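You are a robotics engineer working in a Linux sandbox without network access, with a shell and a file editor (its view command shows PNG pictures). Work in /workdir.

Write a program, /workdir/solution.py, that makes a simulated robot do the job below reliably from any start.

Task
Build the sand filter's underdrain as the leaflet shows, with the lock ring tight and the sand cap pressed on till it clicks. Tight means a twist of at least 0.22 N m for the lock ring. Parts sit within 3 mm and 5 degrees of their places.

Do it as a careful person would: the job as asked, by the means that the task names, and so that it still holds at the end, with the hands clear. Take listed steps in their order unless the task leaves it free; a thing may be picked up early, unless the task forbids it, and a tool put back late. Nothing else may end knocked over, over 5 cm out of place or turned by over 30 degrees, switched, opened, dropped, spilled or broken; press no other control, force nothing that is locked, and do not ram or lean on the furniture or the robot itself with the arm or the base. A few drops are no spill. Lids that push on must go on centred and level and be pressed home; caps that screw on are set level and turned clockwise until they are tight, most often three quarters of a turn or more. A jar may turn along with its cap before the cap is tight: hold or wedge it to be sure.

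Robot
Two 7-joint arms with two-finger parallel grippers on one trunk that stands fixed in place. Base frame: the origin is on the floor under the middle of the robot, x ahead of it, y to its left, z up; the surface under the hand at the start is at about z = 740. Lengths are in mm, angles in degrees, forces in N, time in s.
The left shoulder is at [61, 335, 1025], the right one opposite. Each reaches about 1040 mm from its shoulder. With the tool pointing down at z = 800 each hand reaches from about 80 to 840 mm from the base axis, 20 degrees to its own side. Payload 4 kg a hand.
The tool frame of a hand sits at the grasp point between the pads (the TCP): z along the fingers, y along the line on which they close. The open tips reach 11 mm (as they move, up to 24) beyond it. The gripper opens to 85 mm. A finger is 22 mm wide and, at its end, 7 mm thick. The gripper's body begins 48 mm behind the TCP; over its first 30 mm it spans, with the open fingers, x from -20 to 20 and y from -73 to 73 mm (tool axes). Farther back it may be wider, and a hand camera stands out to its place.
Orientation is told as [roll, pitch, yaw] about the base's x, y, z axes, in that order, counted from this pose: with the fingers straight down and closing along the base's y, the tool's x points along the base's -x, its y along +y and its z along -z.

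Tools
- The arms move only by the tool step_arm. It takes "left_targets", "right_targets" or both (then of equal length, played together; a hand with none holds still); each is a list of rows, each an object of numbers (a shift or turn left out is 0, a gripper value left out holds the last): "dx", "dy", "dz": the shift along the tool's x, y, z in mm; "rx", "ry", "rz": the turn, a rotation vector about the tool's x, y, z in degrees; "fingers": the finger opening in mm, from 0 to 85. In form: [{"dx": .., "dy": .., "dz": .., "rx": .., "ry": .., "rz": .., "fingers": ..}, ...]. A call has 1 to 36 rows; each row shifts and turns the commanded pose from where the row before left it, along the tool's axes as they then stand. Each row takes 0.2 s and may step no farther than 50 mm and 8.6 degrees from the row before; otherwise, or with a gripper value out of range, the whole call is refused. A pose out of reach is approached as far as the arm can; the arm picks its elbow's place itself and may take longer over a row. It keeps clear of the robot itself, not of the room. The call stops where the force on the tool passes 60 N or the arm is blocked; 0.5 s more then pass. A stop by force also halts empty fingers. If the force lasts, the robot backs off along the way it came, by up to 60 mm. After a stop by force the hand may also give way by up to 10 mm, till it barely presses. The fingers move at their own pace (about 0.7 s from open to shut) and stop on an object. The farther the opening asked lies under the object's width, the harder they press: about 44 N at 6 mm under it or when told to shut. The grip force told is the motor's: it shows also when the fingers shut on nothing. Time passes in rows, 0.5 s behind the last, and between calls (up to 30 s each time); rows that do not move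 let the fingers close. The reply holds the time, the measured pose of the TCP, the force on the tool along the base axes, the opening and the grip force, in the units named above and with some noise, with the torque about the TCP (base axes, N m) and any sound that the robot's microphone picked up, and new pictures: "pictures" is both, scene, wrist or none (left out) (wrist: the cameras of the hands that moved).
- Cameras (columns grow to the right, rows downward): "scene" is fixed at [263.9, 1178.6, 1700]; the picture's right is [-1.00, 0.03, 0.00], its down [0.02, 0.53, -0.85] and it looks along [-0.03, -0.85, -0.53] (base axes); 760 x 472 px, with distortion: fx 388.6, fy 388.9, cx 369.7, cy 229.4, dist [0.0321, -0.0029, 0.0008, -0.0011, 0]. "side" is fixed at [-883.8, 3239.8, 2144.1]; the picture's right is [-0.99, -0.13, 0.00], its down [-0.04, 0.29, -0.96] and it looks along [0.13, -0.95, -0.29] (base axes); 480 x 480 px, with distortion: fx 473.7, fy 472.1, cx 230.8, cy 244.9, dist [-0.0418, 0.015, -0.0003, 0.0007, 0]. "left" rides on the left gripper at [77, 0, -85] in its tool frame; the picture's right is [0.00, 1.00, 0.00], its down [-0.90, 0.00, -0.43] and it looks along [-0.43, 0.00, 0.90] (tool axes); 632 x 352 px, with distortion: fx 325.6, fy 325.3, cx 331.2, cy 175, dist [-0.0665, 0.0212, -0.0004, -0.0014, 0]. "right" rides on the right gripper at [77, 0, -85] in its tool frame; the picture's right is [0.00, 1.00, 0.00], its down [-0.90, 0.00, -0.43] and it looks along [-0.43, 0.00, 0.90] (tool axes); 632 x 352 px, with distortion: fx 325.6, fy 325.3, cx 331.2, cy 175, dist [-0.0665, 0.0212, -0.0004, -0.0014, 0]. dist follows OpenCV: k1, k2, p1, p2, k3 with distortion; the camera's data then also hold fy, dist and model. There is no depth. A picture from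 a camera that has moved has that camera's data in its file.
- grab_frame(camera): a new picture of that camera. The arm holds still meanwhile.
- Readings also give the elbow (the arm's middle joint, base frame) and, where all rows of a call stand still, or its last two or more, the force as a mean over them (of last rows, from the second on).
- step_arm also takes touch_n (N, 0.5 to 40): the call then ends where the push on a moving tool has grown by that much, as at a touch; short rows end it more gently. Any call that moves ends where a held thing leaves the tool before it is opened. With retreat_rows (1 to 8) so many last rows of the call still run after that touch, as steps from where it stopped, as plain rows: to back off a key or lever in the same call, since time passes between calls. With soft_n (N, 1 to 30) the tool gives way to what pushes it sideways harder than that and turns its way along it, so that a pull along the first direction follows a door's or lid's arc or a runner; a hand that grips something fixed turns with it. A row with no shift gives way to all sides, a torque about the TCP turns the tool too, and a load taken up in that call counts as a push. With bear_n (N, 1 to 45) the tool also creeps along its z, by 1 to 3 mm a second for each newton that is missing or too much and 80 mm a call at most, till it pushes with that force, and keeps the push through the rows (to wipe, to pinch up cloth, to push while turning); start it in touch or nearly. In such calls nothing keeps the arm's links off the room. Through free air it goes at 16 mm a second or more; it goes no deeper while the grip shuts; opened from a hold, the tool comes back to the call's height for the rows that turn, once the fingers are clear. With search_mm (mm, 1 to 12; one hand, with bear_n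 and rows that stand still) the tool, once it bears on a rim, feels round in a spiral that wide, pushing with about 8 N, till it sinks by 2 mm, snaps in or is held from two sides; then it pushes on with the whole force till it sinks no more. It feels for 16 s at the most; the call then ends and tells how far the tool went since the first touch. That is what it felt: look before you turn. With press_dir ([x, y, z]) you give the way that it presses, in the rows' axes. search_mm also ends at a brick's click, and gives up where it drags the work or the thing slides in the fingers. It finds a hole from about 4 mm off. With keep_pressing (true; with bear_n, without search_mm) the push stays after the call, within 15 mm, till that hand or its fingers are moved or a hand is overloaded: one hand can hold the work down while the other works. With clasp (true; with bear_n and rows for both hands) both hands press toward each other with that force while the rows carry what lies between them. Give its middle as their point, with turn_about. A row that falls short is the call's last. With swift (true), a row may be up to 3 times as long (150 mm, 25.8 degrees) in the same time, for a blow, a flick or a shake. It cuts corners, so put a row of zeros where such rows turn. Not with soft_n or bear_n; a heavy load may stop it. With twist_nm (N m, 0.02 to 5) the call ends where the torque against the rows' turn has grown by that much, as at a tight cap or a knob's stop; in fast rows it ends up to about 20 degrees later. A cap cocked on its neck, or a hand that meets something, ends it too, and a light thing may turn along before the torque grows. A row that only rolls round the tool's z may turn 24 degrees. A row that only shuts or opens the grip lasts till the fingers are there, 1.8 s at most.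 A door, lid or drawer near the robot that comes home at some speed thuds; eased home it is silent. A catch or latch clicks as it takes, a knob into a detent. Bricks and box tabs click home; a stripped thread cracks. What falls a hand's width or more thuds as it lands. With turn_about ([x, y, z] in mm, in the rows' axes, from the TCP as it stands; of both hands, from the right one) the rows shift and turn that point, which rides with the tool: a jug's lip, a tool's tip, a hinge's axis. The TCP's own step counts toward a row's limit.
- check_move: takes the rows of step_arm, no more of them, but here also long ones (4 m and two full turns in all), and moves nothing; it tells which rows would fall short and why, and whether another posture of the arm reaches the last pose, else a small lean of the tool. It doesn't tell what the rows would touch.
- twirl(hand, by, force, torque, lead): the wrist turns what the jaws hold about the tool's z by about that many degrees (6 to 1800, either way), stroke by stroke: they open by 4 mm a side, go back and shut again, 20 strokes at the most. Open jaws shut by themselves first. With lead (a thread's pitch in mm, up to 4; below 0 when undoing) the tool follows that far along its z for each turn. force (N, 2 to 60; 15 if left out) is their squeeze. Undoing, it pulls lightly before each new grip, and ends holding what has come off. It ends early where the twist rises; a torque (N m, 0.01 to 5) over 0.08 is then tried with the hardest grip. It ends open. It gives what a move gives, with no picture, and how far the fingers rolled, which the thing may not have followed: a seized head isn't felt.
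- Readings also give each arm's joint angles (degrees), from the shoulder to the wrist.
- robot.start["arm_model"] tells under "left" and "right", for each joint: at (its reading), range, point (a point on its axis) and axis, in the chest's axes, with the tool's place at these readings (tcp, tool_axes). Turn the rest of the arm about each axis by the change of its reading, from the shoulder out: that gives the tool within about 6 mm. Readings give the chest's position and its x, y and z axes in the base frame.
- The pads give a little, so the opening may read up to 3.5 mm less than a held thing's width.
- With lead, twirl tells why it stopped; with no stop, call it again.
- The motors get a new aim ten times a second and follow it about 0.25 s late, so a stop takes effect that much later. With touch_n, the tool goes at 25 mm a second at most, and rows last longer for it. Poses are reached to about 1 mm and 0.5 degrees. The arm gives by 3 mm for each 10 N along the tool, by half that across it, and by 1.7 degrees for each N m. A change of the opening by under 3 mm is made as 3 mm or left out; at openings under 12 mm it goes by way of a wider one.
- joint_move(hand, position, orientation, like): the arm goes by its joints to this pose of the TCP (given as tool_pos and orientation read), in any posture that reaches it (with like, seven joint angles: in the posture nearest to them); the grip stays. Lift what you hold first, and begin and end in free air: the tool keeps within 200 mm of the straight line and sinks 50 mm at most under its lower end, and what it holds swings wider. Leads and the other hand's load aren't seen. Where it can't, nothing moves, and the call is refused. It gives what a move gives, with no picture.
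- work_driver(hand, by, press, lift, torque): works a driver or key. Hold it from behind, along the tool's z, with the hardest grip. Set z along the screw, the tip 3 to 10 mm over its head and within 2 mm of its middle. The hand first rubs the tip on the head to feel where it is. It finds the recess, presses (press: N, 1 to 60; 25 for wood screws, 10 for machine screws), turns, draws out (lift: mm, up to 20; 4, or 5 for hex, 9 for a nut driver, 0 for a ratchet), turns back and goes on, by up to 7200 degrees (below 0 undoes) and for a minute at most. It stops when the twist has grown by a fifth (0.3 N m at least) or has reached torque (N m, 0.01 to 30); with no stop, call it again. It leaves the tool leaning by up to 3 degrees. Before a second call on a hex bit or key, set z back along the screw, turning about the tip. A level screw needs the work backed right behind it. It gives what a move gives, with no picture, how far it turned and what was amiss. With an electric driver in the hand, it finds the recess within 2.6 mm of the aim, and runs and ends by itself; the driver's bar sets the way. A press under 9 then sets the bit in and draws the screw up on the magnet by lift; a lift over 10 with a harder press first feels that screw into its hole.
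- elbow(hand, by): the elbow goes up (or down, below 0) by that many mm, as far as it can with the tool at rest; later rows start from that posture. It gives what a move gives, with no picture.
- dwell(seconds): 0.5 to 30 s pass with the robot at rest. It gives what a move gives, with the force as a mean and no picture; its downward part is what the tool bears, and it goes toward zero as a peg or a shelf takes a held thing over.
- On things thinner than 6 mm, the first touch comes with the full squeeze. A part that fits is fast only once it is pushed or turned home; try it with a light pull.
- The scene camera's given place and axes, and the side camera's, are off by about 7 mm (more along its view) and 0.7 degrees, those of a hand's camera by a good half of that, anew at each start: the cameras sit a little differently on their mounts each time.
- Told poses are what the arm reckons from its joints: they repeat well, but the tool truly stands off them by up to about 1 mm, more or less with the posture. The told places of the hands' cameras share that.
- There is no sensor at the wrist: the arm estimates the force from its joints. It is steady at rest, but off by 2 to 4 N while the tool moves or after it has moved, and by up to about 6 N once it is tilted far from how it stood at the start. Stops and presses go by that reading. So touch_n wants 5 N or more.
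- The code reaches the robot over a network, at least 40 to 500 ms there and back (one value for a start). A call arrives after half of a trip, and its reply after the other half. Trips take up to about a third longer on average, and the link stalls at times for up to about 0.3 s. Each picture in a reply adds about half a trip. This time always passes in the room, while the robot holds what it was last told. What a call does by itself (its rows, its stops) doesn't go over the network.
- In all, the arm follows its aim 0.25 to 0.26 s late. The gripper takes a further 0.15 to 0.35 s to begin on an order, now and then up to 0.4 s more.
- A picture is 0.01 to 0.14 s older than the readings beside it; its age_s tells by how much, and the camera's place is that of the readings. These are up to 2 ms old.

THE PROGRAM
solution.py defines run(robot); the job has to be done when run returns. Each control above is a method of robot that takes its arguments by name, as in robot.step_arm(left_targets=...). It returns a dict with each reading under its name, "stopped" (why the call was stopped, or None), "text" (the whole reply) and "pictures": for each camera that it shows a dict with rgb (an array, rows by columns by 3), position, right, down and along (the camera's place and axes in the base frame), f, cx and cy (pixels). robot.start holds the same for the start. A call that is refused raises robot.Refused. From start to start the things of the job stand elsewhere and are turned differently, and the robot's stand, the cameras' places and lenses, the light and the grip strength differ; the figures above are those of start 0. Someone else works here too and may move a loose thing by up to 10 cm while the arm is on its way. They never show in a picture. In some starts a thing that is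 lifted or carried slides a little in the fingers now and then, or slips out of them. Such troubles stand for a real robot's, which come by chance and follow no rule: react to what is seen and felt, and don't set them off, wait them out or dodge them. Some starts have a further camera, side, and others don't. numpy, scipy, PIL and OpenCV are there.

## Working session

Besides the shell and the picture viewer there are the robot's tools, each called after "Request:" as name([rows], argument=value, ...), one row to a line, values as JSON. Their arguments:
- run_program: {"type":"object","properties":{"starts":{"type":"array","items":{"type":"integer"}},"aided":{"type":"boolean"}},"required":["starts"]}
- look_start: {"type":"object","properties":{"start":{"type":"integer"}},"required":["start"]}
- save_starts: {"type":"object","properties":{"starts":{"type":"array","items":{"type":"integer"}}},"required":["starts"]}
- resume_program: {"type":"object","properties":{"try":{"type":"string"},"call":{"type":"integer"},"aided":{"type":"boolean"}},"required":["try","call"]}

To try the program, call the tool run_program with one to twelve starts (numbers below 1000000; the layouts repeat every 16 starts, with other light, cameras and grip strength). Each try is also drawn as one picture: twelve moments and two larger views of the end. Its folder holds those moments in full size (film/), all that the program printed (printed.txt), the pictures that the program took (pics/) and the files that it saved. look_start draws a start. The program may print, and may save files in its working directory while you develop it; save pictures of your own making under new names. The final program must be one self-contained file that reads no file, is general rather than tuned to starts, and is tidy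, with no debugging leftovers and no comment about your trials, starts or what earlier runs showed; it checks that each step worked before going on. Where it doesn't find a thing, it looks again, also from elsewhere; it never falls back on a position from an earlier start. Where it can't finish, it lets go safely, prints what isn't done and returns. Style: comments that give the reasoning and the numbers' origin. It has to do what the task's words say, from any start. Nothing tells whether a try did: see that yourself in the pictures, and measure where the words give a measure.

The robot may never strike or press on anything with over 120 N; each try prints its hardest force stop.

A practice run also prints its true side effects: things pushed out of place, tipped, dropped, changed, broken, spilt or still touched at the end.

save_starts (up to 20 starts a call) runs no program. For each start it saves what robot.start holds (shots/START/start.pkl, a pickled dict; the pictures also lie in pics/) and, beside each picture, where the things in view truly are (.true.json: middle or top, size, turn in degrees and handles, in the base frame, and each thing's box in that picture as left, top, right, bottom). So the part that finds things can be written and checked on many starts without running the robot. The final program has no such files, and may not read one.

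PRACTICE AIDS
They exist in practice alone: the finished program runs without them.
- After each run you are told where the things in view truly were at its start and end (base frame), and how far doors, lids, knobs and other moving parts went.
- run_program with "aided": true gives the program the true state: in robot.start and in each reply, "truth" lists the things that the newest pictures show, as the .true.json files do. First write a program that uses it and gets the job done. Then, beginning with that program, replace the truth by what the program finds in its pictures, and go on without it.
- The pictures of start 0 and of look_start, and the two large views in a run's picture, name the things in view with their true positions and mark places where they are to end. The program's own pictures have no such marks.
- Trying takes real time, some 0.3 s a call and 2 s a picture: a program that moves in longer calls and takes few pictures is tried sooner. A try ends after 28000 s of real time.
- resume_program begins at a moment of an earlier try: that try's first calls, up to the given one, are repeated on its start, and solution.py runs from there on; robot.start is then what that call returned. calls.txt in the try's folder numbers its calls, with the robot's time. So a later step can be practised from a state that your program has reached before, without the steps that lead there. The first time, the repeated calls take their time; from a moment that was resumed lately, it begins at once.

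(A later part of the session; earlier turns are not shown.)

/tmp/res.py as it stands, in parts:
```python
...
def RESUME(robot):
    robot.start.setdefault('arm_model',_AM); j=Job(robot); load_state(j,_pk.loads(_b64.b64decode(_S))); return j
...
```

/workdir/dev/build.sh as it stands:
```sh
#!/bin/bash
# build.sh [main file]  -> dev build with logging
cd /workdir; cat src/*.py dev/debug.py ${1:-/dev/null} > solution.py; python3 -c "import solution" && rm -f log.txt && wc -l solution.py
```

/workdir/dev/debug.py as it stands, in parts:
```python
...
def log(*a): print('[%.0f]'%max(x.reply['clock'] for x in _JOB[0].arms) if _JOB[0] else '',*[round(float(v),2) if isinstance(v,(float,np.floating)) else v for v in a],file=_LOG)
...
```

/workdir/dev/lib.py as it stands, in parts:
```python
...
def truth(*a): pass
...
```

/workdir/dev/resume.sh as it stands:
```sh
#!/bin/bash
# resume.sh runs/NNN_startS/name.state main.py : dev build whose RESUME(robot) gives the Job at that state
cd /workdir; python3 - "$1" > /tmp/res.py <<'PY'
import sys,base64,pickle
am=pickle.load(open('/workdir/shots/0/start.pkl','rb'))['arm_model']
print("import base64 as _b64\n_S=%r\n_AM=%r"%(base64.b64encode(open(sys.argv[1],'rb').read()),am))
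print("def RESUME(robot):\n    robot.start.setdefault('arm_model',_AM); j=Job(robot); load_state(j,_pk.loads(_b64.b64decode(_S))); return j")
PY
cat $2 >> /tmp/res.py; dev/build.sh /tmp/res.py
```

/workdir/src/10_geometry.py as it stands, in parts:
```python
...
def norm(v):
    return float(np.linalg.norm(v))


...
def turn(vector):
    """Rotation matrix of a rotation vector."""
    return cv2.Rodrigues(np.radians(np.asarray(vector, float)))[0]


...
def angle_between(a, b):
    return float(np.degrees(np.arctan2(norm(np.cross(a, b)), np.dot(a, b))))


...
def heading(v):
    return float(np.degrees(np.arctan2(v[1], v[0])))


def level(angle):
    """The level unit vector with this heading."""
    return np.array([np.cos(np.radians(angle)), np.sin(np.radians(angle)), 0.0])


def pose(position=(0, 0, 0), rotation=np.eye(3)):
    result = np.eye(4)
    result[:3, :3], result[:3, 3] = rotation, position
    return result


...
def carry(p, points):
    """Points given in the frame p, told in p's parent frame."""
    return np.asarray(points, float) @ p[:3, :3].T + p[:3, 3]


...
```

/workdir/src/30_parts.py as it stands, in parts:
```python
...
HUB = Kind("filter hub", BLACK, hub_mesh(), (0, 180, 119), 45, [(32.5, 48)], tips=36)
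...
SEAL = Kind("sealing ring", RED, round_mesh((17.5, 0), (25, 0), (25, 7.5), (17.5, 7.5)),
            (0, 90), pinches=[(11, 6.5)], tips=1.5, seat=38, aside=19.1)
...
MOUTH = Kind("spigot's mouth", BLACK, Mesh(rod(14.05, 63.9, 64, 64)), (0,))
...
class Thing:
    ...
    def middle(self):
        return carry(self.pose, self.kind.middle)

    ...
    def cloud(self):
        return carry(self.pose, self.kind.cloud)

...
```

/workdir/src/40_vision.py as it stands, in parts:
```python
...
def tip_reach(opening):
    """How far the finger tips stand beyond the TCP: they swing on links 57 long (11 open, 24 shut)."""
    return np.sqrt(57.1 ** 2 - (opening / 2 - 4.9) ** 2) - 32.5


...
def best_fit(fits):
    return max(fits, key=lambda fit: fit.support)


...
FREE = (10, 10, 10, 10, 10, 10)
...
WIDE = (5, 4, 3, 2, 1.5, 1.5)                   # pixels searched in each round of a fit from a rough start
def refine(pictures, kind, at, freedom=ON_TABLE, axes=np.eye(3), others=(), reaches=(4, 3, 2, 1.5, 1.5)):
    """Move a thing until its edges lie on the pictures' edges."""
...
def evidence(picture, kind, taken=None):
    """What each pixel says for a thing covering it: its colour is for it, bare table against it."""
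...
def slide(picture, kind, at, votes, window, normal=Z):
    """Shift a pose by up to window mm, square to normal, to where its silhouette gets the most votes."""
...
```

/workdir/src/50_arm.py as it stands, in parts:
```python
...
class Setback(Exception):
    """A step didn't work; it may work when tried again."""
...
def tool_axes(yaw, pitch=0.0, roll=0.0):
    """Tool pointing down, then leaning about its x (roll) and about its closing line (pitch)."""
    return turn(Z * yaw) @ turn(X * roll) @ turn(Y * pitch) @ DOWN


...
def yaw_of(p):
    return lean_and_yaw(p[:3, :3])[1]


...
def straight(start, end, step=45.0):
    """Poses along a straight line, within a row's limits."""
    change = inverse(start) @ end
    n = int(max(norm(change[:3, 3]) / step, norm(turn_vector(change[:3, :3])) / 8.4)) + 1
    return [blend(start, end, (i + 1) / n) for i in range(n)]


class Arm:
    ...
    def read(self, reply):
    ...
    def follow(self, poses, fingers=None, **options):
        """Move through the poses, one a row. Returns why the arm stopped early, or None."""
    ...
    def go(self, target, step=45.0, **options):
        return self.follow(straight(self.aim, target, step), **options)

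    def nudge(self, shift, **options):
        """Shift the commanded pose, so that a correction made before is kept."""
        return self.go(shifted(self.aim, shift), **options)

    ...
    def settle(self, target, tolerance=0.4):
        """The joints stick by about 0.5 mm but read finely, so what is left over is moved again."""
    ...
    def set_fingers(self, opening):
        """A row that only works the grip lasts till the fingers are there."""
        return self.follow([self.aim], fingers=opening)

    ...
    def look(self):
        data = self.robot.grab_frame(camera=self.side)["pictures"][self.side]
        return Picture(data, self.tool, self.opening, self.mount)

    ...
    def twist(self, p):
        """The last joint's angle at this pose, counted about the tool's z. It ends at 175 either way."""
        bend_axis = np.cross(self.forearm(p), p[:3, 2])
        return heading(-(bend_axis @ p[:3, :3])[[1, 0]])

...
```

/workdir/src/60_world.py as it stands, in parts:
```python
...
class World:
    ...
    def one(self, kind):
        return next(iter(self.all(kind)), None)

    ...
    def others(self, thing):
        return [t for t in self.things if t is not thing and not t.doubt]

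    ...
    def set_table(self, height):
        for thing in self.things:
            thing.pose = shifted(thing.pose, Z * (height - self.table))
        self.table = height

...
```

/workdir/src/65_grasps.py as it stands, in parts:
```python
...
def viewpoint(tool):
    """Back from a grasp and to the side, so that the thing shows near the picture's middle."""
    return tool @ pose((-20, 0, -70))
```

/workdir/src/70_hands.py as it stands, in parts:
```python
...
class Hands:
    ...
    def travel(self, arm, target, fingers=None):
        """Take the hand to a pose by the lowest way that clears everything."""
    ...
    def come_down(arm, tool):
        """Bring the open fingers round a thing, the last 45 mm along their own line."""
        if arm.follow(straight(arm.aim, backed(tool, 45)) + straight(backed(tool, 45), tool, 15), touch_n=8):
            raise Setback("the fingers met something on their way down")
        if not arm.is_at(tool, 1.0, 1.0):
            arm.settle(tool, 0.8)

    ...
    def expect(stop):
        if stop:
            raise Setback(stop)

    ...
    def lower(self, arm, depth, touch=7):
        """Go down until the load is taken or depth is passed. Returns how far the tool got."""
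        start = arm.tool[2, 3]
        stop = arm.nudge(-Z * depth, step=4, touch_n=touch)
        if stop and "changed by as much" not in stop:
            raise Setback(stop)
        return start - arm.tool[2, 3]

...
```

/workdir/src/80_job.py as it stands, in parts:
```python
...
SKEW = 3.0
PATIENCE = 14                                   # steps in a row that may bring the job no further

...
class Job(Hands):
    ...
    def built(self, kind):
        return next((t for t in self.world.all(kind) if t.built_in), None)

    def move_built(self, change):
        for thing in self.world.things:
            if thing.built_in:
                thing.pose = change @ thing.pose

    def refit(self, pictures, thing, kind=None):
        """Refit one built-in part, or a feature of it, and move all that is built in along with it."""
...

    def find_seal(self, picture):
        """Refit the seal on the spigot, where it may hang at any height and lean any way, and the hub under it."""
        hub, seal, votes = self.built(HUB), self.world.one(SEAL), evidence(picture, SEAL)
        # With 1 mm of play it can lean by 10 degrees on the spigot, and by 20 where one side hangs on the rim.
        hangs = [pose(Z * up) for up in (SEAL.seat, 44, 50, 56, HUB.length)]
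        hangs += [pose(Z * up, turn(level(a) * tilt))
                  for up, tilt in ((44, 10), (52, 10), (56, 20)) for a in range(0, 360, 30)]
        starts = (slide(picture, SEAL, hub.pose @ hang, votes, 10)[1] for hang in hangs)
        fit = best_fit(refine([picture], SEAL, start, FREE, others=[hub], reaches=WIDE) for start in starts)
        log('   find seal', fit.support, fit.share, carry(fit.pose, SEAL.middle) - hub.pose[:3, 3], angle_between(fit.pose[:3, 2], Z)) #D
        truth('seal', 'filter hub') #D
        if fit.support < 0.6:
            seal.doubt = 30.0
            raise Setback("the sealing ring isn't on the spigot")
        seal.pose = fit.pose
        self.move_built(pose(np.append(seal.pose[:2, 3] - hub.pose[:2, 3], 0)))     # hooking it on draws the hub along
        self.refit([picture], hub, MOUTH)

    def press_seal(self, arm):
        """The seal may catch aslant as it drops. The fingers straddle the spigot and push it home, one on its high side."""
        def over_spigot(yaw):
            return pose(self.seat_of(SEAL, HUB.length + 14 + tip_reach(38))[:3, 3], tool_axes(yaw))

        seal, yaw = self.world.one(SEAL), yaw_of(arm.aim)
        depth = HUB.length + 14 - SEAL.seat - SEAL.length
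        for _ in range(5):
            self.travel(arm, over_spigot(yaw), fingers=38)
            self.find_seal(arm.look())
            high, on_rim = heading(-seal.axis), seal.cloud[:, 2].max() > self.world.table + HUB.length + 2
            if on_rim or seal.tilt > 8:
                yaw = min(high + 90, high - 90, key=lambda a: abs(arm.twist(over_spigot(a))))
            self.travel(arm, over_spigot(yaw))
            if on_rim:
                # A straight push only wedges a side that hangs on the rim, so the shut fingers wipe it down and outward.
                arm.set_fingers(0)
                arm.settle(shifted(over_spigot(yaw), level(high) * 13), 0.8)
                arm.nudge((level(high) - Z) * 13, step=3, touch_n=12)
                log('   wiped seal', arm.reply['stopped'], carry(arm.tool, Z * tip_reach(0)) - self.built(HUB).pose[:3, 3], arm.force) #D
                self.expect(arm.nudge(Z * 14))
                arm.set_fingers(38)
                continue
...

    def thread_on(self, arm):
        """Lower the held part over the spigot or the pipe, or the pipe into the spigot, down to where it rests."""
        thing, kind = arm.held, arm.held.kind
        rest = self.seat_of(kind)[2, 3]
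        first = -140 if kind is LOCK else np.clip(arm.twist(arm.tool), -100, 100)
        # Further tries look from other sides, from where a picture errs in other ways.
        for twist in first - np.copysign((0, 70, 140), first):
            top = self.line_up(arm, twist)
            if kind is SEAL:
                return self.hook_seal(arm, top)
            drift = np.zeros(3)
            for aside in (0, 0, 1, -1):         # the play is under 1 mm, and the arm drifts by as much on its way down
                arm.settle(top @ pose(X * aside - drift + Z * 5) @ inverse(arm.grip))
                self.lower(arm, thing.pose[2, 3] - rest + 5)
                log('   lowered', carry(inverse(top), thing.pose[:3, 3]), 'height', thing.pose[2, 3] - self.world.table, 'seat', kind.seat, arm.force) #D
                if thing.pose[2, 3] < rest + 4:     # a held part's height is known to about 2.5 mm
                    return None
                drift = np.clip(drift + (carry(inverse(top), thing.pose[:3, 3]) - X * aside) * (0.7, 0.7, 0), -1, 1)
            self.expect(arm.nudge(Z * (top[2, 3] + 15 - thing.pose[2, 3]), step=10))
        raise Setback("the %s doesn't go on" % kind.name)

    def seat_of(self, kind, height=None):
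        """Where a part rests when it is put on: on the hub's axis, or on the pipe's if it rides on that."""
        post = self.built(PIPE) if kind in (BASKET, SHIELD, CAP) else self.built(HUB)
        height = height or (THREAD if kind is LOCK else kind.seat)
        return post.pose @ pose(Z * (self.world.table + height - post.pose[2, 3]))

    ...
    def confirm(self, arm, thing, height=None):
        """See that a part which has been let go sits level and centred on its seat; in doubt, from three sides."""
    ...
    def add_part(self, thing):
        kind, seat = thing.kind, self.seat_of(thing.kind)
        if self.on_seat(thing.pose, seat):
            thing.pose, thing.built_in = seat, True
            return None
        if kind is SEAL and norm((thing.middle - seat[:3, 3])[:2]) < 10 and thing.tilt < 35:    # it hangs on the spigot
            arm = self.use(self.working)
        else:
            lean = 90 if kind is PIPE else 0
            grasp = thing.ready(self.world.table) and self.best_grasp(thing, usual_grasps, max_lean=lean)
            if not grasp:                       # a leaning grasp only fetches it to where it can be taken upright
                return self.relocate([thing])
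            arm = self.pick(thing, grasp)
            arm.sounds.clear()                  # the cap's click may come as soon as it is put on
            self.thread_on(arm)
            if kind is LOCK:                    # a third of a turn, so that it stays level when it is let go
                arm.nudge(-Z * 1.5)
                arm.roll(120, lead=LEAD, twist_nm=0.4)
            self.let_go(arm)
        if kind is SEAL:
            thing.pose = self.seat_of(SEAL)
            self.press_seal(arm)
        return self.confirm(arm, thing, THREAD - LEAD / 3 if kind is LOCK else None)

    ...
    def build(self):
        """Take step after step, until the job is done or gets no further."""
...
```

```bash
cd /workdir && export OMP_NUM_THREADS=1 OPENBLAS_NUM_THREADS=1 && python3 - <<'E'
p='src/80_job.py'
s=open(p).read()
a=s.index('    def find_seal(self, picture):'); b=s.index('    def thread_on(self, arm):')
new='''    def find_seal(self, picture):
        """Refit the seal on the spigot, where it may hang at any height and lean any way, and the hub under it."""
        hub, seal, votes = self.built(HUB), self.world.one(SEAL), evidence(picture, SEAL)
        # With 1 mm of play it can lean by 10 degrees on the spigot, and by up to 60 where it hangs from the rim.
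        hangs = [pose(Z * up) for up in (SEAL.seat, 44, 50, 56, HUB.length)]
        hangs += [pose(Z * up, turn(level(a) * tilt))
                  for up, tilt in ((44, 10), (52, 10), (56, 20), (57, 38), (57, 55)) for a in range(0, 360, 30)]
        starts = (slide(picture, SEAL, hub.pose @ hang, votes, 15)[1] for hang in hangs)
        fit = best_fit(refine([picture], SEAL, start, FREE, others=[hub], reaches=WIDE) for start in starts)
        log('   find seal', fit.support, fit.share, carry(fit.pose, SEAL.middle) - hub.pose[:3, 3], angle_between(fit.pose[:3, 2], Z)) #D
        truth('seal', 'filter hub') #D
        if fit.support < 0.6:
            seal.doubt = 30.0
            raise Setback("the sealing ring isn't on the spigot")
        seal.pose = fit.pose
        # Hooking it on draws the hub along. The steeper it hangs, the farther the spigot lies toward its high side.
        places = [np.append((seal.pose[:3, 3] - seal.axis * d)[:2], hub.pose[2, 3]) for d in (0, 3, 6, 9, 12)]
        mouth = best_fit(refine([picture], MOUTH, pose(place), others=self.world.others(hub)) for place in places)
        self.move_built(pose(mouth.pose[:3, 3] - hub.pose[:3, 3]))
        self.refit([picture], hub, MOUTH)

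    def wipe_seal(self, arm):
        """A straight push only wedges a side that hangs on the rim. The shut fingers come from inside the seal, lay it
        down to 30 degrees, and wipe that side down to the rim's height and outward."""
        seal, foot = self.world.one(SEAL), self.built(HUB).pose[:3, 3]
        high = level(heading(-seal.axis))

        def tips_at(out, up):
            return pose(foot + high * out + Z * (HUB.length + up + tip_reach(0)), tool_axes(yaw_of(arm.aim)))

        inside = np.dot(max(seal.cloud, key=lambda point: point[2]) - foot, high) - 20      # a finger is 13 thick
        self.expect(arm.go(tips_at(inside, OVER_SEAL), fingers=0))
        arm.set_fingers(0)
        arm.settle(tips_at(inside, 12.5), 0.8)
        bend, end = tips_at(13, 12.5), tips_at(26, -0.5)
        arm.follow(straight(arm.aim, bend, 4) + straight(bend, end, 3), touch_n=12)
        log('   wiped seal', inside, arm.reply['stopped'], carry(arm.tool, Z * tip_reach(0)) - foot, arm.force) #D
        self.expect(arm.nudge(Z * OVER_SEAL))

    def press_seal(self, arm):
        """The seal may catch aslant as it drops. The fingers straddle the spigot and push it home, one on its high side."""
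        def over_spigot(yaw, up=OVER_SEAL):
            return pose(self.seat_of(SEAL, HUB.length + up + tip_reach(38))[:3, 3], tool_axes(yaw))

        seal, yaw = self.world.one(SEAL), yaw_of(arm.aim)
        depth = HUB.length + 8 - SEAL.seat - SEAL.length
        for _ in range(6):
            self.travel(arm, over_spigot(yaw), fingers=38)
            self.find_seal(arm.look())
            high, on_rim = heading(-seal.axis), seal.cloud[:, 2].max() > self.world.table + HUB.length + 2
            if on_rim or seal.tilt > 8:
                yaw = min(high + 90, high - 90, key=lambda a: abs(arm.twist(over_spigot(a))))
                self.travel(arm, over_spigot(yaw))
            if on_rim:
                self.wipe_seal(arm)
                continue
            arm.settle(over_spigot(yaw, 8), 0.8)
            got = self.lower(arm, depth, touch=9)
            log('   pressed seal', got, 'of', depth, arm.force) #D
            self.expect(arm.nudge(Z * got, step=15))
            if got > depth - 4:
                break
        self.expect(arm.go(viewpoint(over_spigot(yaw, 0))))

'''
s=s[:a]+new+s[b:]
old="""PATIENCE = 14 """
s=s.replace(old,"""OVER_SEAL = 28.0                                # finger tips over the spigot's rim: a seal hanging from it stands up to 22 high
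PATIENCE = 14 """)
old="""        if kind is SEAL and norm((thing.middle - seat[:3, 3])[:2]) < 10 and thing.tilt < 35:    # it hangs on the spigot
"""
assert old in s
s=s.replace(old,"""        if kind is SEAL and norm((thing.middle - seat[:3, 3])[:2]) < 16:        # it hangs on the spigot
""")
open(p,'w').write(s)
E
cat > dev/m_h.py <<'E'
def run(robot):
    import traceback
    j=RESUME(robot); w=j.world; h=j.built(HUB); j.move_built(pose(np.append(np.array((564,60))-h.pose[:2,3],0)))
    j.working=j.right; w.set_table(j.right.table)
    for a in j.arms: a.aim=a.tool; a.held=None
    seal=w.one(SEAL); seal.pose=j.seat_of(SEAL)
    try:
        j.right.nudge(Z*40); j.press_seal(j.right); j.confirm(j.right,seal)
    except Exception: print(traceback.format_exc()[-600:])
    for l in open('log.txt'):
        if 'seal' in l or 'seated' in l or 'refit' in l: print(l[:150].rstrip())
E
dev/resume.sh runs/046_start313/s17.state dev/m_h.py; for r in 038_start114 039_start111 040_start8 041_start12; do head -3 runs/$r/calls.txt | tr '\n' ';'; ls runs/$r | grep -v "^p[0-9]" | tr '\n' ' '; echo; done
```

```text
2433 solution.py
1 1.8 s step_arm;2 3.4 s step_arm;3 3.5 s grab_frame;calls.txt film film.png log.txt pics printed.txt solution.py 
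1 7.9 s step_arm;2 10.4 s step_arm;3 12.4 s step_arm;calls.txt film film.png log.txt pics printed.txt solution.py 
1 7.9 s step_arm;2 10.5 s step_arm;3 12.0 s step_arm;calls.txt film film.png log.txt pics printed.txt solution.py 
1 8.0 s step_arm;2 10.6 s step_arm;3 12.5 s step_arm;calls.txt film film.png log.txt pics printed.txt solution.py 
2:Leaflet: 1 hub; 2 8x lateral dropped from above in hub notches (knob end inside); 3 grey cover (boss up); 4 red seal; 5 blue lock ring (screw);
18:cover r17.5..44.2 rim h3, boss r25.8 h13.5; lock r17.4..27.8 h16; seal r17.5..25 h7.5; shield r13..29 rim1.5 boss r17.7 from z3.5 to 12; cap r16.5 h15.5 cone to r6.4 at 22.6; basket bottom r~19, ring r25..28.5 z22..32; pipe r10..12.5 h175 collar r16.3 z113..116
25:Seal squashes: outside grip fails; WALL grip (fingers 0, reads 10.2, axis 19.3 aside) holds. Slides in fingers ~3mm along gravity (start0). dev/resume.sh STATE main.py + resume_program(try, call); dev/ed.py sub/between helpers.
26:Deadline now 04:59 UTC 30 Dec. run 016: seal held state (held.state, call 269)
```

Request:
resume_program(try="045_start313", call=263, aided=true)

```text
start 313: the program ran to its end; ended at 474 s after 19 calls; force stops 0; side effects: none; picture: runs/051_start313/film.png
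truly, at the start (base frame, mm): filter hub middle [581.0, -119.0, 772.0], turned -171.0 degrees; slotted lateral middle [519.0, 190.0, 754.0], turned -168.0 degrees; slotted lateral middle [400.0, 226.0, 754.0], turned 109.0 degrees; slotted lateral middle [730.0, 104.0, 754.0], turned 114.0 degrees; slotted lateral middle [655.0, -4.0, 754.0], turned -179.0 degrees; slotted lateral middle [600.0, 79.0, 754.0], turned 159.0 degrees; slotted lateral middle [510.0, -18.0, 754.0], turned -177.0 degrees; slotted lateral middle [659.0, 217.0, 754.0], turned -19.0 degrees; slotted lateral middle [623.0, 360.0, 754.0], turned 71.0 degrees; hub cover middle [421.0, -385.0, 747.0], turned 97.0 degrees; sealing ring middle [413.0, -40.0, 744.0], turned 173.0 degrees; standpipe middle [750.0, -473.0, 827.0], turned 15.0 degrees; diffuser basket middle [619.0, -256.0, 756.0], turned 119.0 degrees; diffuser shield middle [480.0, -255.0, 746.0], turned 80.0 degrees; lock ring middle [429.0, -509.0, 748.0], turned 94.0 degrees; sand cap middle [529.0, -366.0, 751.0], turned -81.0 degrees
truly, at the end (base frame, mm): filter hub middle [564.0, 59.0, 772.0], turned 174.0 degrees; slotted lateral middle [480.0, 69.0, 754.0], turned 173.0 degrees; slotted lateral middle [628.0, 114.0, 754.0], turned 41.0 degrees; slotted lateral middle [570.0, 144.0, 754.0], turned 87.0 degrees; slotted lateral middle [509.0, 124.0, 754.0], turned 130.0 degrees; slotted lateral middle [554.0, -24.0, 754.0], turned -97.0 degrees; slotted lateral middle [498.0, 7.0, 754.0], turned -142.0 degrees; slotted lateral middle [617.0, -6.0, 754.0], turned -51.0 degrees; slotted lateral middle [647.0, 51.0, 754.0], turned -6.0 degrees; hub cover middle [563.0, 59.0, 771.0], turned 142.0 degrees; sealing ring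 middle [572.0, -15.0, 761.0], turned -134.0 degrees; standpipe middle [750.0, -473.0, 827.0], turned 15.0 degrees; diffuser basket middle [619.0, -256.0, 756.0], turned 119.0 degrees; lock ring middle [429.0, -509.0, 748.0], turned 94.0 degrees; leaflet middle [898.0, -170.0, 873.0], turned -84.0 degrees
Traceback (most recent call last):
  File "solution.py", line 2430, in run
    j.right.nudge(Z*40); j.press_seal(j.right); j.confirm(j.right,seal)
                         ~~~~~~~~~~~~^^^^^^^^^
  File "solution.py", line 1992, in press_seal
    self.find_seal(arm.look())
    ~~~~~~~~~~~~~~^^^^^^^^^^^^
  File "solution.py", line 1957, in find_seal
    raise Setback("the sealing ring isn't on the spigot")
<run_path>.Setback: the sealing ring isn't on the spigot

[450]    find seal 0.98 0.85 [-2.9  -7.58 59.64] 51.31
[450]       TRUE {'name': 'sealing ring', 'centre': [561.0, 52.0, 800.0], 'size': [50.0, 50.0, 8.0], 'yaw': 172.0, 'tilt': 51, 'foot_top_z': [773.0, 8
[450]    refit spigot's mouth 0.92 0.74 [564.14  62.52 739.74] moved [-0.01  0.    0.  ] -0.0
[460]    wiped seal -17.87 None [ 8.78 26.57 67.87] [-1.4 -1.   7.6]
[462]    find seal 0.66 0.94 [ -6.   -13.97  60.91] 43.95
[462]       TRUE {'name': 'sealing ring', 'centre': [558.0, 50.0, 800.0], 'size': [50.0, 50.0, 8.0], 'yaw': 168.0, 'tilt': 48, 'foot_top_z': [772.0, 8
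[462]    refit spigot's mouth 0.56 0.73 [563.41  57.27 739.74] moved [ 0.24 -0.02  0.  ] -0.0
[471]    wiped seal -14.78 None [12.92 22.87 62.47] [-0.7 -1.   0.7]
[474]    find seal 0.45 0.62 [-23.64  -4.42  59.96] 54.32
[474]       TRUE {'name': 'sealing ring', 'centre': [572.0, -15.0, 761.0], 'size': [50.0, 50.0, 8.0], 'yaw': -134.0, 'tilt': 130, 'foot_top_z': [731.0
```

```bash
cd /workdir && export OMP_NUM_THREADS=1 OPENBLAS_NUM_THREADS=1
python3 - <<'E'
p='src/80_job.py'
s=open(p).read()
a=s.index('    def wipe_seal(self, arm):'); b=s.index('    def press_seal(self, arm):')
new='''    def wipe_seal(self, arm):
        """A straight push only wedges a side that hangs on the rim, so the shut fingers wipe it down and outward.

        A seal that hangs steeply would only rock under them. They go into its hole first, and draw it to the middle."""
        seal, foot = self.world.one(SEAL), self.built(HUB).pose[:3, 3]
        high = level(heading(-seal.axis))

        def tips_at(out, up):
            return pose(foot + high * out + Z * (HUB.length + up + tip_reach(0)), tool_axes(yaw_of(arm.aim)))

        start, end = (13, 12.5), (26, -0.5)
        if seal.tilt > 35:                      # the tips fill the hole but for 6 mm, and clear the rim by 2
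            start, end = (np.dot(seal.middle - foot, high) - 10, 2), (6, 2)
        arm.set_fingers(0)
        self.expect(arm.go(tips_at(start[0], OVER_SEAL)))
        self.come_down(arm, tips_at(*start)) if 0 else arm.go(tips_at(*start), 6, touch_n=8) #D
        arm.settle(tips_at(*start), 0.8)
        arm.look(); truth('seal') #D
        arm.go(tips_at(*end), 3, touch_n=12)
        log('   wiped seal', start, arm.reply['stopped'], carry(arm.tool, Z * tip_reach(0)) - foot, arm.force) #D
        arm.look(); truth('seal') #D
        self.expect(arm.nudge(Z * (OVER_SEAL - end[1]), step=10))

'''
s=s[:a]+new+s[b:]
open(p,'w').write(s)
E
sed -i "s/print(l\[:150\].rstrip())/print(l.replace(\"'size': [50.0, 50.0, 8.0], \",'').replace(\"'name': 'sealing ring', \",'')[:110].rstrip())/" dev/m_h.py; dev/resume.sh runs/046_start313/s17.state dev/m_h.py
```

```text
2438 solution.py
```

Request:
resume_program(try="045_start313", call=263, aided=true)

```text
start 313: the program ran to its end; ended at 495 s after 41 calls; force stops 0; side effects: none; picture: runs/052_start313/film.png
truly, at the start (base frame, mm): filter hub middle [581.0, -119.0, 772.0], turned -171.0 degrees; slotted lateral middle [519.0, 190.0, 754.0], turned -168.0 degrees; slotted lateral middle [400.0, 226.0, 754.0], turned 109.0 degrees; slotted lateral middle [730.0, 104.0, 754.0], turned 114.0 degrees; slotted lateral middle [655.0, -4.0, 754.0], turned -179.0 degrees; slotted lateral middle [600.0, 79.0, 754.0], turned 159.0 degrees; slotted lateral middle [510.0, -18.0, 754.0], turned -177.0 degrees; slotted lateral middle [659.0, 217.0, 754.0], turned -19.0 degrees; slotted lateral middle [623.0, 360.0, 754.0], turned 71.0 degrees; hub cover middle [421.0, -385.0, 747.0], turned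 97.0 degrees; sealing ring middle [413.0, -40.0, 744.0], turned 173.0 degrees; standpipe middle [750.0, -473.0, 827.0], turned 15.0 degrees; diffuser basket middle [619.0, -256.0, 756.0], turned 119.0 degrees; diffuser shield middle [480.0, -255.0, 746.0], turned 80.0 degrees; lock ring middle [429.0, -509.0, 748.0], turned 94.0 degrees; sand cap middle [529.0, -366.0, 751.0], turned -81.0 degrees
truly, at the end (base frame, mm): filter hub middle [563.0, 63.0, 772.0], turned 174.0 degrees; slotted lateral middle [480.0, 71.0, 754.0], turned 176.0 degrees; slotted lateral middle [630.0, 116.0, 754.0], turned 39.0 degrees; slotted lateral middle [570.0, 147.0, 754.0], turned 87.0 degrees; slotted lateral middle [509.0, 127.0, 754.0], turned 132.0 degrees; slotted lateral middle [555.0, -20.0, 754.0], turned -97.0 degrees; slotted lateral middle [499.0, 10.0, 754.0], turned -140.0 degrees; slotted lateral middle [616.0, -2.0, 754.0], turned -52.0 degrees; slotted lateral middle [647.0, 53.0, 754.0], turned -8.0 degrees; hub cover middle [563.0, 62.0, 771.0], turned 142.0 degrees; sealing ring middle [563.0, 62.0, 782.0], turned -170.0 degrees; standpipe middle [750.0, -473.0, 827.0], turned 15.0 degrees; diffuser basket middle [619.0, -256.0, 756.0], turned 119.0 degrees; lock ring middle [429.0, -509.0, 748.0], turned 94.0 degrees; leaflet middle [898.0, -170.0, 873.0], turned -84.0 degrees
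[450]    find seal 0.98 0.85 [-2.9  -7.58 59.64] 51.31
[450]       TRUE {'centre': [561.0, 52.0, 800.0], 'yaw': 172.0, 'tilt': 51, 'foot_top_z': [773.0, 826.0]}
[450]    refit spigot's mouth 0.92 0.74 [564.14  62.52 739.74] moved [-0.01  0.    0.  ] -0.0
[458]       TRUE {'centre': [561.0, 52.0, 800.0], 'yaw': 172.0, 'tilt': 51, 'foot_top_z': [773.0, 826.0]}
[460]    wiped seal (np.float64(-20.548840477454302), 2) None [ 1.46  5.48 66.47] [-1.3  0.8  0.3]
[460]       TRUE {'centre': [565.0, 64.0, 801.0], 'yaw': -173.0, 'tilt': 24, 'foot_top_z': [783.0, 819.0]}
[463]    find seal 0.92 0.83 [ 0.77  1.99 60.6 ] 23.07
[463]       TRUE {'centre': [565.0, 64.0, 801.0], 'yaw': -173.0, 'tilt': 24, 'foot_top_z': [783.0, 819.0]}
[463]    refit spigot's mouth 0.81 0.86 [563.22  62.79 739.74] moved [0.   0.01 0.  ] -0.0
[470]       TRUE {'centre': [565.0, 64.0, 801.0], 'yaw': -173.0, 'tilt': 24, 'foot_top_z': [783.0, 819.0]}
[473]    wiped seal (13, 12.5) stopped in row 7 (right hand): the force on the tool changed by as much as was
[473]       TRUE {'centre': [566.0, 66.0, 805.0], 'yaw': -170.0, 'tilt': 5, 'foot_top_z': [797.0, 812.0]}
[476]    find seal 0.97 0.84 [ 3.22  3.47 60.84] 17.95
[476]       TRUE {'centre': [566.0, 66.0, 801.0], 'yaw': -172.0, 'tilt': 18, 'foot_top_z': [786.0, 816.0]}
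[476]    refit spigot's mouth 0.85 0.8 [565.48  65.37 739.74] moved [0.11 0.12 0.  ] -0.0
[483]       TRUE {'centre': [566.0, 66.0, 801.0], 'yaw': -172.0, 'tilt': 18, 'foot_top_z': [786.0, 816.0]}
[485]    wiped seal (13, 12.5) None [-15.86 -20.7   62.87] [ 0.1 -0.6  2.2]
[485]       TRUE {'centre': [563.0, 62.0, 782.0], 'yaw': -170.0, 'tilt': 0, 'foot_top_z': [778.0, 786.0]}
[488]    find seal 0.94 0.63 [-1.62 -2.77 42.97] 0.92
[488]       TRUE {'centre': [563.0, 62.0, 782.0], 'yaw': -170.0, 'tilt': 0, 'foot_top_z': [778.0, 786.0]}
[488]    refit spigot's mouth 1.0 1.0 [563.51  63.84 739.74] moved [0. 0. 0.] -0.0
[493]    pressed seal 25.1 of 26.5 [0.1 0.  3. ]
[495]    seated 0.97 0.85 [ 0.25 -1.5   0.83] 1.78
[495]       TRUE {'centre': [563.0, 62.0, 782.0], 'yaw': -170.0, 'tilt': 0, 'foot_top_z': [778.0, 786.0]}
```

```bash
cd /workdir && export OMP_NUM_THREADS=1 OPENBLAS_NUM_THREADS=1 && python3 - <<'E'
p='src/80_job.py'
s=open(p).read()
a=s.index('        start, end = (13, 12.5), (26, -0.5)'); b=s.index('    def press_seal(self, arm):')
new='''        start, end = (13, 12.5), (26, -0.5)     # the seal's wall lies from 17.5 to 25 off the axis
        if seal.tilt > 35:                      # the shut fingers have 3 mm of room in its hole
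            start, end = (np.dot(seal.middle - foot, high) - 10, 2), (3.5, 2)
        arm.set_fingers(0)
        self.expect(arm.go(tips_at(start[0], OVER_SEAL)))
        if not arm.go(tips_at(*start), 6, touch_n=8):
            arm.settle(tips_at(*start), 0.8)
        arm.go(tips_at(*end), 3, touch_n=12)
        log('   wiped seal', start, bool(arm.reply['stopped']), carry(arm.tool, Z * tip_reach(0)) - foot, arm.force) #D
        self.expect(arm.nudge(Z * (OVER_SEAL - end[1]), step=10))

'''
s=s[:a]+new+s[b:]
open(p,'w').write(s)
E
dev/resume.sh runs/046_start313/s17.state dev/m_h.py
for r in 038_start114 039_start111 040_start8 041_start12; do sed -n '/^import base64 as _b64/,$p' runs/$r/solution.py > /tmp/tail_$r.py; head -1 runs/$r/log.txt | cut -c1-60; t=$(head -1 runs/$r/log.txt | sed 's/^\[\([0-9]*\)\].*/\1/'); awk -v t=$t '$2>t-7 && $2<t+2' runs/$r/calls.txt | tr '\n' ';'; echo; done
```

```text
2436 solution.py
[493]   pic 83 right [462.4  31.7 840.1]
291 487.0 s step_arm;292 487.8 s step_arm;293 489.2 s step_arm;294 490.4 s step_arm;295 491.8 s step_arm;296 492.9 s step_arm;297 493.0 s grab_frame;
[515]   pic 78 right [566.7  -0.5 839.3]
279 508.1 s step_arm;280 509.1 s step_arm;281 510.6 s step_arm;282 512.0 s step_arm;283 513.7 s step_arm;284 515.0 s step_arm;285 515.3 s grab_frame;
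[480]   pic 72 right [453.6  -1.3 839.6]
246 474.0 s step_arm;247 475.6 s step_arm;248 476.9 s step_arm;249 478.5 s step_arm;250 480.2 s step_arm;251 480.4 s grab_frame;
[488]   pic 65 right [531.3  38.5 840.3]
232 481.4 s step_arm;233 483.1 s step_arm;234 484.5 s step_arm;235 486.2 s step_arm;236 487.7 s step_arm;237 488.1 s grab_frame;
```

Request:
resume_program(try="045_start313", call=267, aided=true)

```text
start 313: the program ran to its end; ended at 510 s after 44 calls; force stops 0; side effects: none; picture: runs/053_start313/film.png
truly, at the start (base frame, mm): filter hub middle [581.0, -119.0, 772.0], turned -171.0 degrees; slotted lateral middle [519.0, 190.0, 754.0], turned -168.0 degrees; slotted lateral middle [400.0, 226.0, 754.0], turned 109.0 degrees; slotted lateral middle [730.0, 104.0, 754.0], turned 114.0 degrees; slotted lateral middle [655.0, -4.0, 754.0], turned -179.0 degrees; slotted lateral middle [600.0, 79.0, 754.0], turned 159.0 degrees; slotted lateral middle [510.0, -18.0, 754.0], turned -177.0 degrees; slotted lateral middle [659.0, 217.0, 754.0], turned -19.0 degrees; slotted lateral middle [623.0, 360.0, 754.0], turned 71.0 degrees; hub cover middle [421.0, -385.0, 747.0], turned 97.0 degrees; sealing ring middle [413.0, -40.0, 744.0], turned 173.0 degrees; standpipe middle [750.0, -473.0, 827.0], turned 15.0 degrees; diffuser basket middle [619.0, -256.0, 756.0], turned 119.0 degrees; diffuser shield middle [480.0, -255.0, 746.0], turned 80.0 degrees; lock ring middle [429.0, -509.0, 748.0], turned 94.0 degrees; sand cap middle [529.0, -366.0, 751.0], turned -81.0 degrees
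truly, at the end (base frame, mm): filter hub middle [562.0, 60.0, 772.0], turned 174.0 degrees; slotted lateral middle [479.0, 69.0, 754.0], turned 174.0 degrees; slotted lateral middle [627.0, 114.0, 754.0], turned 40.0 degrees; slotted lateral middle [570.0, 144.0, 754.0], turned 85.0 degrees; slotted lateral middle [509.0, 125.0, 754.0], turned 129.0 degrees; slotted lateral middle [554.0, -24.0, 754.0], turned -96.0 degrees; slotted lateral middle [497.0, 7.0, 754.0], turned -141.0 degrees; slotted lateral middle [616.0, -5.0, 754.0], turned -50.0 degrees; slotted lateral middle [646.0, 51.0, 754.0], turned -6.0 degrees; hub cover middle [562.0, 60.0, 771.0], turned 142.0 degrees; sealing ring middle [561.0, 61.0, 782.0], turned -122.0 degrees; standpipe middle [750.0, -473.0, 827.0], turned 15.0 degrees; diffuser basket middle [619.0, -256.0, 756.0], turned 119.0 degrees; lock ring middle [429.0, -509.0, 748.0], turned 94.0 degrees; leaflet middle [898.0, -170.0, 873.0], turned -84.0 degrees
[453]    find seal 0.88 0.86 [-3.06 -7.41 60.67] 50.49
[453]       TRUE {'centre': [561.0, 53.0, 800.0], 'yaw': 172.0, 'tilt': 50, 'foot_top_z': [774.0, 826.0]}
[453]    refit spigot's mouth 0.93 0.71 [563.76  62.16 739.74] moved [-0.01  0.01  0.  ] -0.0
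[462]    wiped seal (np.float64(-19.97785164132455), 2) False [ 1.37  2.65 67.47] [-1.3 -1.   2.8]
[465]    find seal 0.97 0.79 [-0.21 -1.14 60.49] 25.5
[465]       TRUE {'centre': [563.0, 60.0, 801.0], 'yaw': -179.0, 'tilt': 26, 'foot_top_z': [785.0, 816.0]}
[465]    refit spigot's mouth 0.94 0.74 [563.78  63.58 739.74] moved [-0.   -0.01  0.  ] -0.0
[474]    wiped seal (13, 12.5) False [ 1.45 26.33 63.27] [-1.1  0.   0.8]
[477]    find seal 0.97 0.85 [ 4.25  2.53 59.46] 49.08
[477]       TRUE {'centre': [568.0, 66.0, 800.0], 'yaw': 172.0, 'tilt': 49, 'foot_top_z': [771.0, 829.0]}
[477]    refit spigot's mouth 0.88 0.47 [563.47  58.7  739.74] moved [-0.01 -0.    0.  ] -0.0
[487]    wiped seal (np.float64(-18.697547283608607), 2) False [-1.93 -2.83 66.27] [0.7 0.5 0.3]
[490]    find seal 0.92 0.85 [ 1.28 -1.23 60.36] 22.15
[490]       TRUE {'centre': [564.0, 57.0, 800.0], 'yaw': -123.0, 'tilt': 23, 'foot_top_z': [784.0, 816.0]}
[490]    refit spigot's mouth 0.91 1.0 [563.09  59.34 739.74] moved [ 0.03 -0.04  0.  ] -0.0
[501]    wiped seal (13, 12.5) False [-22.29  15.26  62.47] [-0.2  0.1  0.7]
[503]    find seal 0.93 0.64 [-1.58  1.63 42.76] 0.28
[503]       TRUE {'centre': [561.0, 61.0, 782.0], 'yaw': -122.0, 'tilt': 0, 'foot_top_z': [778.0, 786.0]}
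[503]    refit spigot's mouth 0.89 1.0 [561.96  60.03 739.74] moved [-0.   -0.01  0.  ] -0.0
[507]    pressed seal 25.0 of 26.5 [-0.3 -0.1  2.7]
[509]    seated 0.97 0.85 [-0.53  1.02  0.35] 1.81
[509]       TRUE {'centre': [561.0, 61.0, 782.0], 'yaw': -122.0, 'tilt': 0, 'foot_top_z': [778.0, 786.0]}
```

Request:
resume_program(try="045_start313", call=258, aided=true)

```text
start 313: the program ran to its end; ended at 475 s after 27 calls; force stops 0; side effects: none; picture: runs/054_start313/film.png
truly, at the start (base frame, mm): filter hub middle [581.0, -119.0, 772.0], turned -171.0 degrees; slotted lateral middle [519.0, 190.0, 754.0], turned -168.0 degrees; slotted lateral middle [400.0, 226.0, 754.0], turned 109.0 degrees; slotted lateral middle [730.0, 104.0, 754.0], turned 114.0 degrees; slotted lateral middle [655.0, -4.0, 754.0], turned -179.0 degrees; slotted lateral middle [600.0, 79.0, 754.0], turned 159.0 degrees; slotted lateral middle [510.0, -18.0, 754.0], turned -177.0 degrees; slotted lateral middle [659.0, 217.0, 754.0], turned -19.0 degrees; slotted lateral middle [623.0, 360.0, 754.0], turned 71.0 degrees; hub cover middle [421.0, -385.0, 747.0], turned 97.0 degrees; sealing ring middle [413.0, -40.0, 744.0], turned 173.0 degrees; standpipe middle [750.0, -473.0, 827.0], turned 15.0 degrees; diffuser basket middle [619.0, -256.0, 756.0], turned 119.0 degrees; diffuser shield middle [480.0, -255.0, 746.0], turned 80.0 degrees; lock ring middle [429.0, -509.0, 748.0], turned 94.0 degrees; sand cap middle [529.0, -366.0, 751.0], turned -81.0 degrees
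truly, at the end (base frame, mm): filter hub middle [564.0, 61.0, 772.0], turned 174.0 degrees; slotted lateral middle [479.0, 69.0, 754.0], turned 175.0 degrees; slotted lateral middle [628.0, 114.0, 754.0], turned 40.0 degrees; slotted lateral middle [570.0, 145.0, 754.0], turned 88.0 degrees; slotted lateral middle [509.0, 125.0, 754.0], turned 132.0 degrees; slotted lateral middle [553.0, -23.0, 754.0], turned -97.0 degrees; slotted lateral middle [497.0, 8.0, 754.0], turned -141.0 degrees; slotted lateral middle [616.0, -5.0, 754.0], turned -52.0 degrees; slotted lateral middle [647.0, 51.0, 754.0], turned -7.0 degrees; hub cover middle [563.0, 61.0, 771.0], turned 141.0 degrees; sealing ring middle [563.0, 62.0, 782.0], turned 140.0 degrees; standpipe middle [750.0, -473.0, 827.0], turned 15.0 degrees; diffuser basket middle [619.0, -256.0, 756.0], turned 119.0 degrees; lock ring middle [429.0, -509.0, 748.0], turned 94.0 degrees; leaflet middle [898.0, -170.0, 873.0], turned -84.0 degrees
[442]    find seal 0.9 0.79 [-0.33  0.15 60.73] 27.75
[442]       TRUE {'centre': [564.0, 60.0, 801.0], 'yaw': 177.0, 'tilt': 30, 'foot_top_z': [783.0, 818.0]}
[442]    refit spigot's mouth 0.76 0.86 [562.63  56.66 739.74] moved [0.01 0.08 0.  ] -0.0
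[452]    wiped seal (13, 12.5) False [ -4.21 -25.01  63.57] [-1.2 -0.5  2. ]
[455]    find seal 0.99 0.82 [-4.05 -2.25 59.66] 48.82
[455]       TRUE {'centre': [558.0, 54.0, 800.0], 'yaw': 168.0, 'tilt': 49, 'foot_top_z': [771.0, 828.0]}
[455]    refit spigot's mouth 0.96 0.73 [563.42  61.79 739.74] moved [0.01 0.   0.  ] -0.0
[466]    wiped seal (np.float64(-18.817650727192284), 2) False [ 1.67  2.21 65.77] [-0.7 -0.7  1. ]
[469]    find seal 0.99 0.68 [ 0.85 -0.08 43.42] 0.75
[469]       TRUE {'centre': [563.0, 62.0, 782.0], 'yaw': 140.0, 'tilt': 0, 'foot_top_z': [778.0, 786.0]}
[469]    refit spigot's mouth 0.97 1.0 [563.52  62.07 739.74] moved [-0.  0.  0.] -0.0
[473]    pressed seal 25.7 of 26.5 [-1.6 -0.3  4.2]
[475]    seated 0.98 0.85 [ 0.37 -0.22  1.15] 2.26
[475]       TRUE {'centre': [563.0, 62.0, 782.0], 'yaw': 140.0, 'tilt': 0, 'foot_top_z': [778.0, 786.0]}
```

```bash
cd /workdir && export OMP_NUM_THREADS=1 OPENBLAS_NUM_THREADS=1
python3 - <<'E'
p='src/80_job.py'
s=open(p).read()
old='''        arm.set_fingers(0)
        self.expect(arm.go(tips_at(start[0], OVER_SEAL)))
'''
new='''        elif seal.tilt > 24:                    # it still lies across the rim, and a push beyond the rim would tip it over
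            start, end = (4, 14), (22, 2)
'''+old
assert old in s
s=s.replace(old,new)
open(p,'w').write(s)
E
sed -i "s/if 'seal' in l or 'seated' in l or 'refit' in l:/if ('seal' in l or 'seated' in l) and 'TRUE' not in l:/" dev/m_h.py; dev/resume.sh runs/046_start313/s17.state dev/m_h.py
```

```text
2438 solution.py
```

Request:
resume_program(try="045_start313", call=258)

```text
start 313: the program ran to its end; ended at 462 s after 17 calls; force stops 0; side effects: none; picture: runs/055_start313/film.png
truly, at the start (base frame, mm): filter hub middle [581.0, -119.0, 772.0], turned -171.0 degrees; slotted lateral middle [519.0, 190.0, 754.0], turned -168.0 degrees; slotted lateral middle [400.0, 226.0, 754.0], turned 109.0 degrees; slotted lateral middle [730.0, 104.0, 754.0], turned 114.0 degrees; slotted lateral middle [655.0, -4.0, 754.0], turned -179.0 degrees; slotted lateral middle [600.0, 79.0, 754.0], turned 159.0 degrees; slotted lateral middle [510.0, -18.0, 754.0], turned -177.0 degrees; slotted lateral middle [659.0, 217.0, 754.0], turned -19.0 degrees; slotted lateral middle [623.0, 360.0, 754.0], turned 71.0 degrees; hub cover middle [421.0, -385.0, 747.0], turned 97.0 degrees; sealing ring middle [413.0, -40.0, 744.0], turned 173.0 degrees; standpipe middle [750.0, -473.0, 827.0], turned 15.0 degrees; diffuser basket middle [619.0, -256.0, 756.0], turned 119.0 degrees; diffuser shield middle [480.0, -255.0, 746.0], turned 80.0 degrees; lock ring middle [429.0, -509.0, 748.0], turned 94.0 degrees; sand cap middle [529.0, -366.0, 751.0], turned -81.0 degrees
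truly, at the end (base frame, mm): filter hub middle [564.0, 57.0, 772.0], turned 174.0 degrees; slotted lateral middle [479.0, 68.0, 754.0], turned 172.0 degrees; slotted lateral middle [627.0, 112.0, 754.0], turned 42.0 degrees; slotted lateral middle [570.0, 141.0, 754.0], turned 88.0 degrees; slotted lateral middle [509.0, 122.0, 754.0], turned 130.0 degrees; slotted lateral middle [553.0, -26.0, 754.0], turned -98.0 degrees; slotted lateral middle [496.0, 6.0, 754.0], turned -143.0 degrees; slotted lateral middle [617.0, -8.0, 754.0], turned -49.0 degrees; slotted lateral middle [647.0, 49.0, 754.0], turned -4.0 degrees; hub cover middle [563.0, 57.0, 771.0], turned 141.0 degrees; sealing ring middle [564.0, 56.0, 782.0], turned 175.0 degrees; standpipe middle [750.0, -473.0, 827.0], turned 15.0 degrees; diffuser basket middle [619.0, -256.0, 756.0], turned 119.0 degrees; lock ring middle [429.0, -509.0, 748.0], turned 94.0 degrees; leaflet middle [898.0, -170.0, 873.0], turned -84.0 degrees
[442]    find seal 0.89 0.79 [-0.35  0.14 60.69] 27.63
[453]    wiped seal (4, 14) False [ -3.63 -18.44  72.17] [-2.8  0.3 11. ]
[455]    find seal 0.91 0.67 [ 1.89 -0.12 42.5 ] 2.1
[460]    pressed seal 25.7 of 26.5 [-0.1  0.3  3.6]
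[462]    seated 0.95 0.85 [ 0.73 -1.31 -0.25] 2.22
```

Request:
resume_program(try="045_start313", call=262)

```text
start 313: the program ran to its end; ended at 469 s after 19 calls; force stops 0; side effects: none; picture: runs/056_start313/film.png
truly, at the start (base frame, mm): filter hub middle [581.0, -119.0, 772.0], turned -171.0 degrees; slotted lateral middle [519.0, 190.0, 754.0], turned -168.0 degrees; slotted lateral middle [400.0, 226.0, 754.0], turned 109.0 degrees; slotted lateral middle [730.0, 104.0, 754.0], turned 114.0 degrees; slotted lateral middle [655.0, -4.0, 754.0], turned -179.0 degrees; slotted lateral middle [600.0, 79.0, 754.0], turned 159.0 degrees; slotted lateral middle [510.0, -18.0, 754.0], turned -177.0 degrees; slotted lateral middle [659.0, 217.0, 754.0], turned -19.0 degrees; slotted lateral middle [623.0, 360.0, 754.0], turned 71.0 degrees; hub cover middle [421.0, -385.0, 747.0], turned 97.0 degrees; sealing ring middle [413.0, -40.0, 744.0], turned 173.0 degrees; standpipe middle [750.0, -473.0, 827.0], turned 15.0 degrees; diffuser basket middle [619.0, -256.0, 756.0], turned 119.0 degrees; diffuser shield middle [480.0, -255.0, 746.0], turned 80.0 degrees; lock ring middle [429.0, -509.0, 748.0], turned 94.0 degrees; sand cap middle [529.0, -366.0, 751.0], turned -81.0 degrees
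truly, at the end (base frame, mm): filter hub middle [564.0, 57.0, 772.0], turned 175.0 degrees; slotted lateral middle [480.0, 67.0, 754.0], turned 172.0 degrees; slotted lateral middle [628.0, 113.0, 754.0], turned 41.0 degrees; slotted lateral middle [570.0, 142.0, 754.0], turned 86.0 degrees; slotted lateral middle [510.0, 123.0, 754.0], turned 130.0 degrees; slotted lateral middle [554.0, -26.0, 754.0], turned -98.0 degrees; slotted lateral middle [498.0, 6.0, 754.0], turned -144.0 degrees; slotted lateral middle [617.0, -7.0, 754.0], turned -51.0 degrees; slotted lateral middle [647.0, 50.0, 754.0], turned -5.0 degrees; hub cover middle [563.0, 57.0, 771.0], turned 142.0 degrees; sealing ring middle [564.0, 57.0, 782.0], turned 176.0 degrees; standpipe middle [750.0, -473.0, 827.0], turned 15.0 degrees; diffuser basket middle [619.0, -256.0, 756.0], turned 119.0 degrees; diffuser shield middle [480.0, -255.0, 746.0], turned 80.0 degrees; lock ring middle [429.0, -509.0, 748.0], turned 94.0 degrees; leaflet middle [898.0, -170.0, 873.0], turned -84.0 degrees
[448]    find seal 0.97 0.82 [ 0.34  2.94 60.46] 29.15
[457]    wiped seal (4, 14) False [ -1.94 -21.62  65.67] [-0.6  1.2  2.3]
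[460]    find seal 0.92 0.75 [ 0.38 -2.   55.17] 13.13
[467]    pressed seal 25.3 of 26.5 [0.9 0.  5.3]
[469]    seated 0.98 0.84 [ 0.45 -0.99  0.13] 2.37
```

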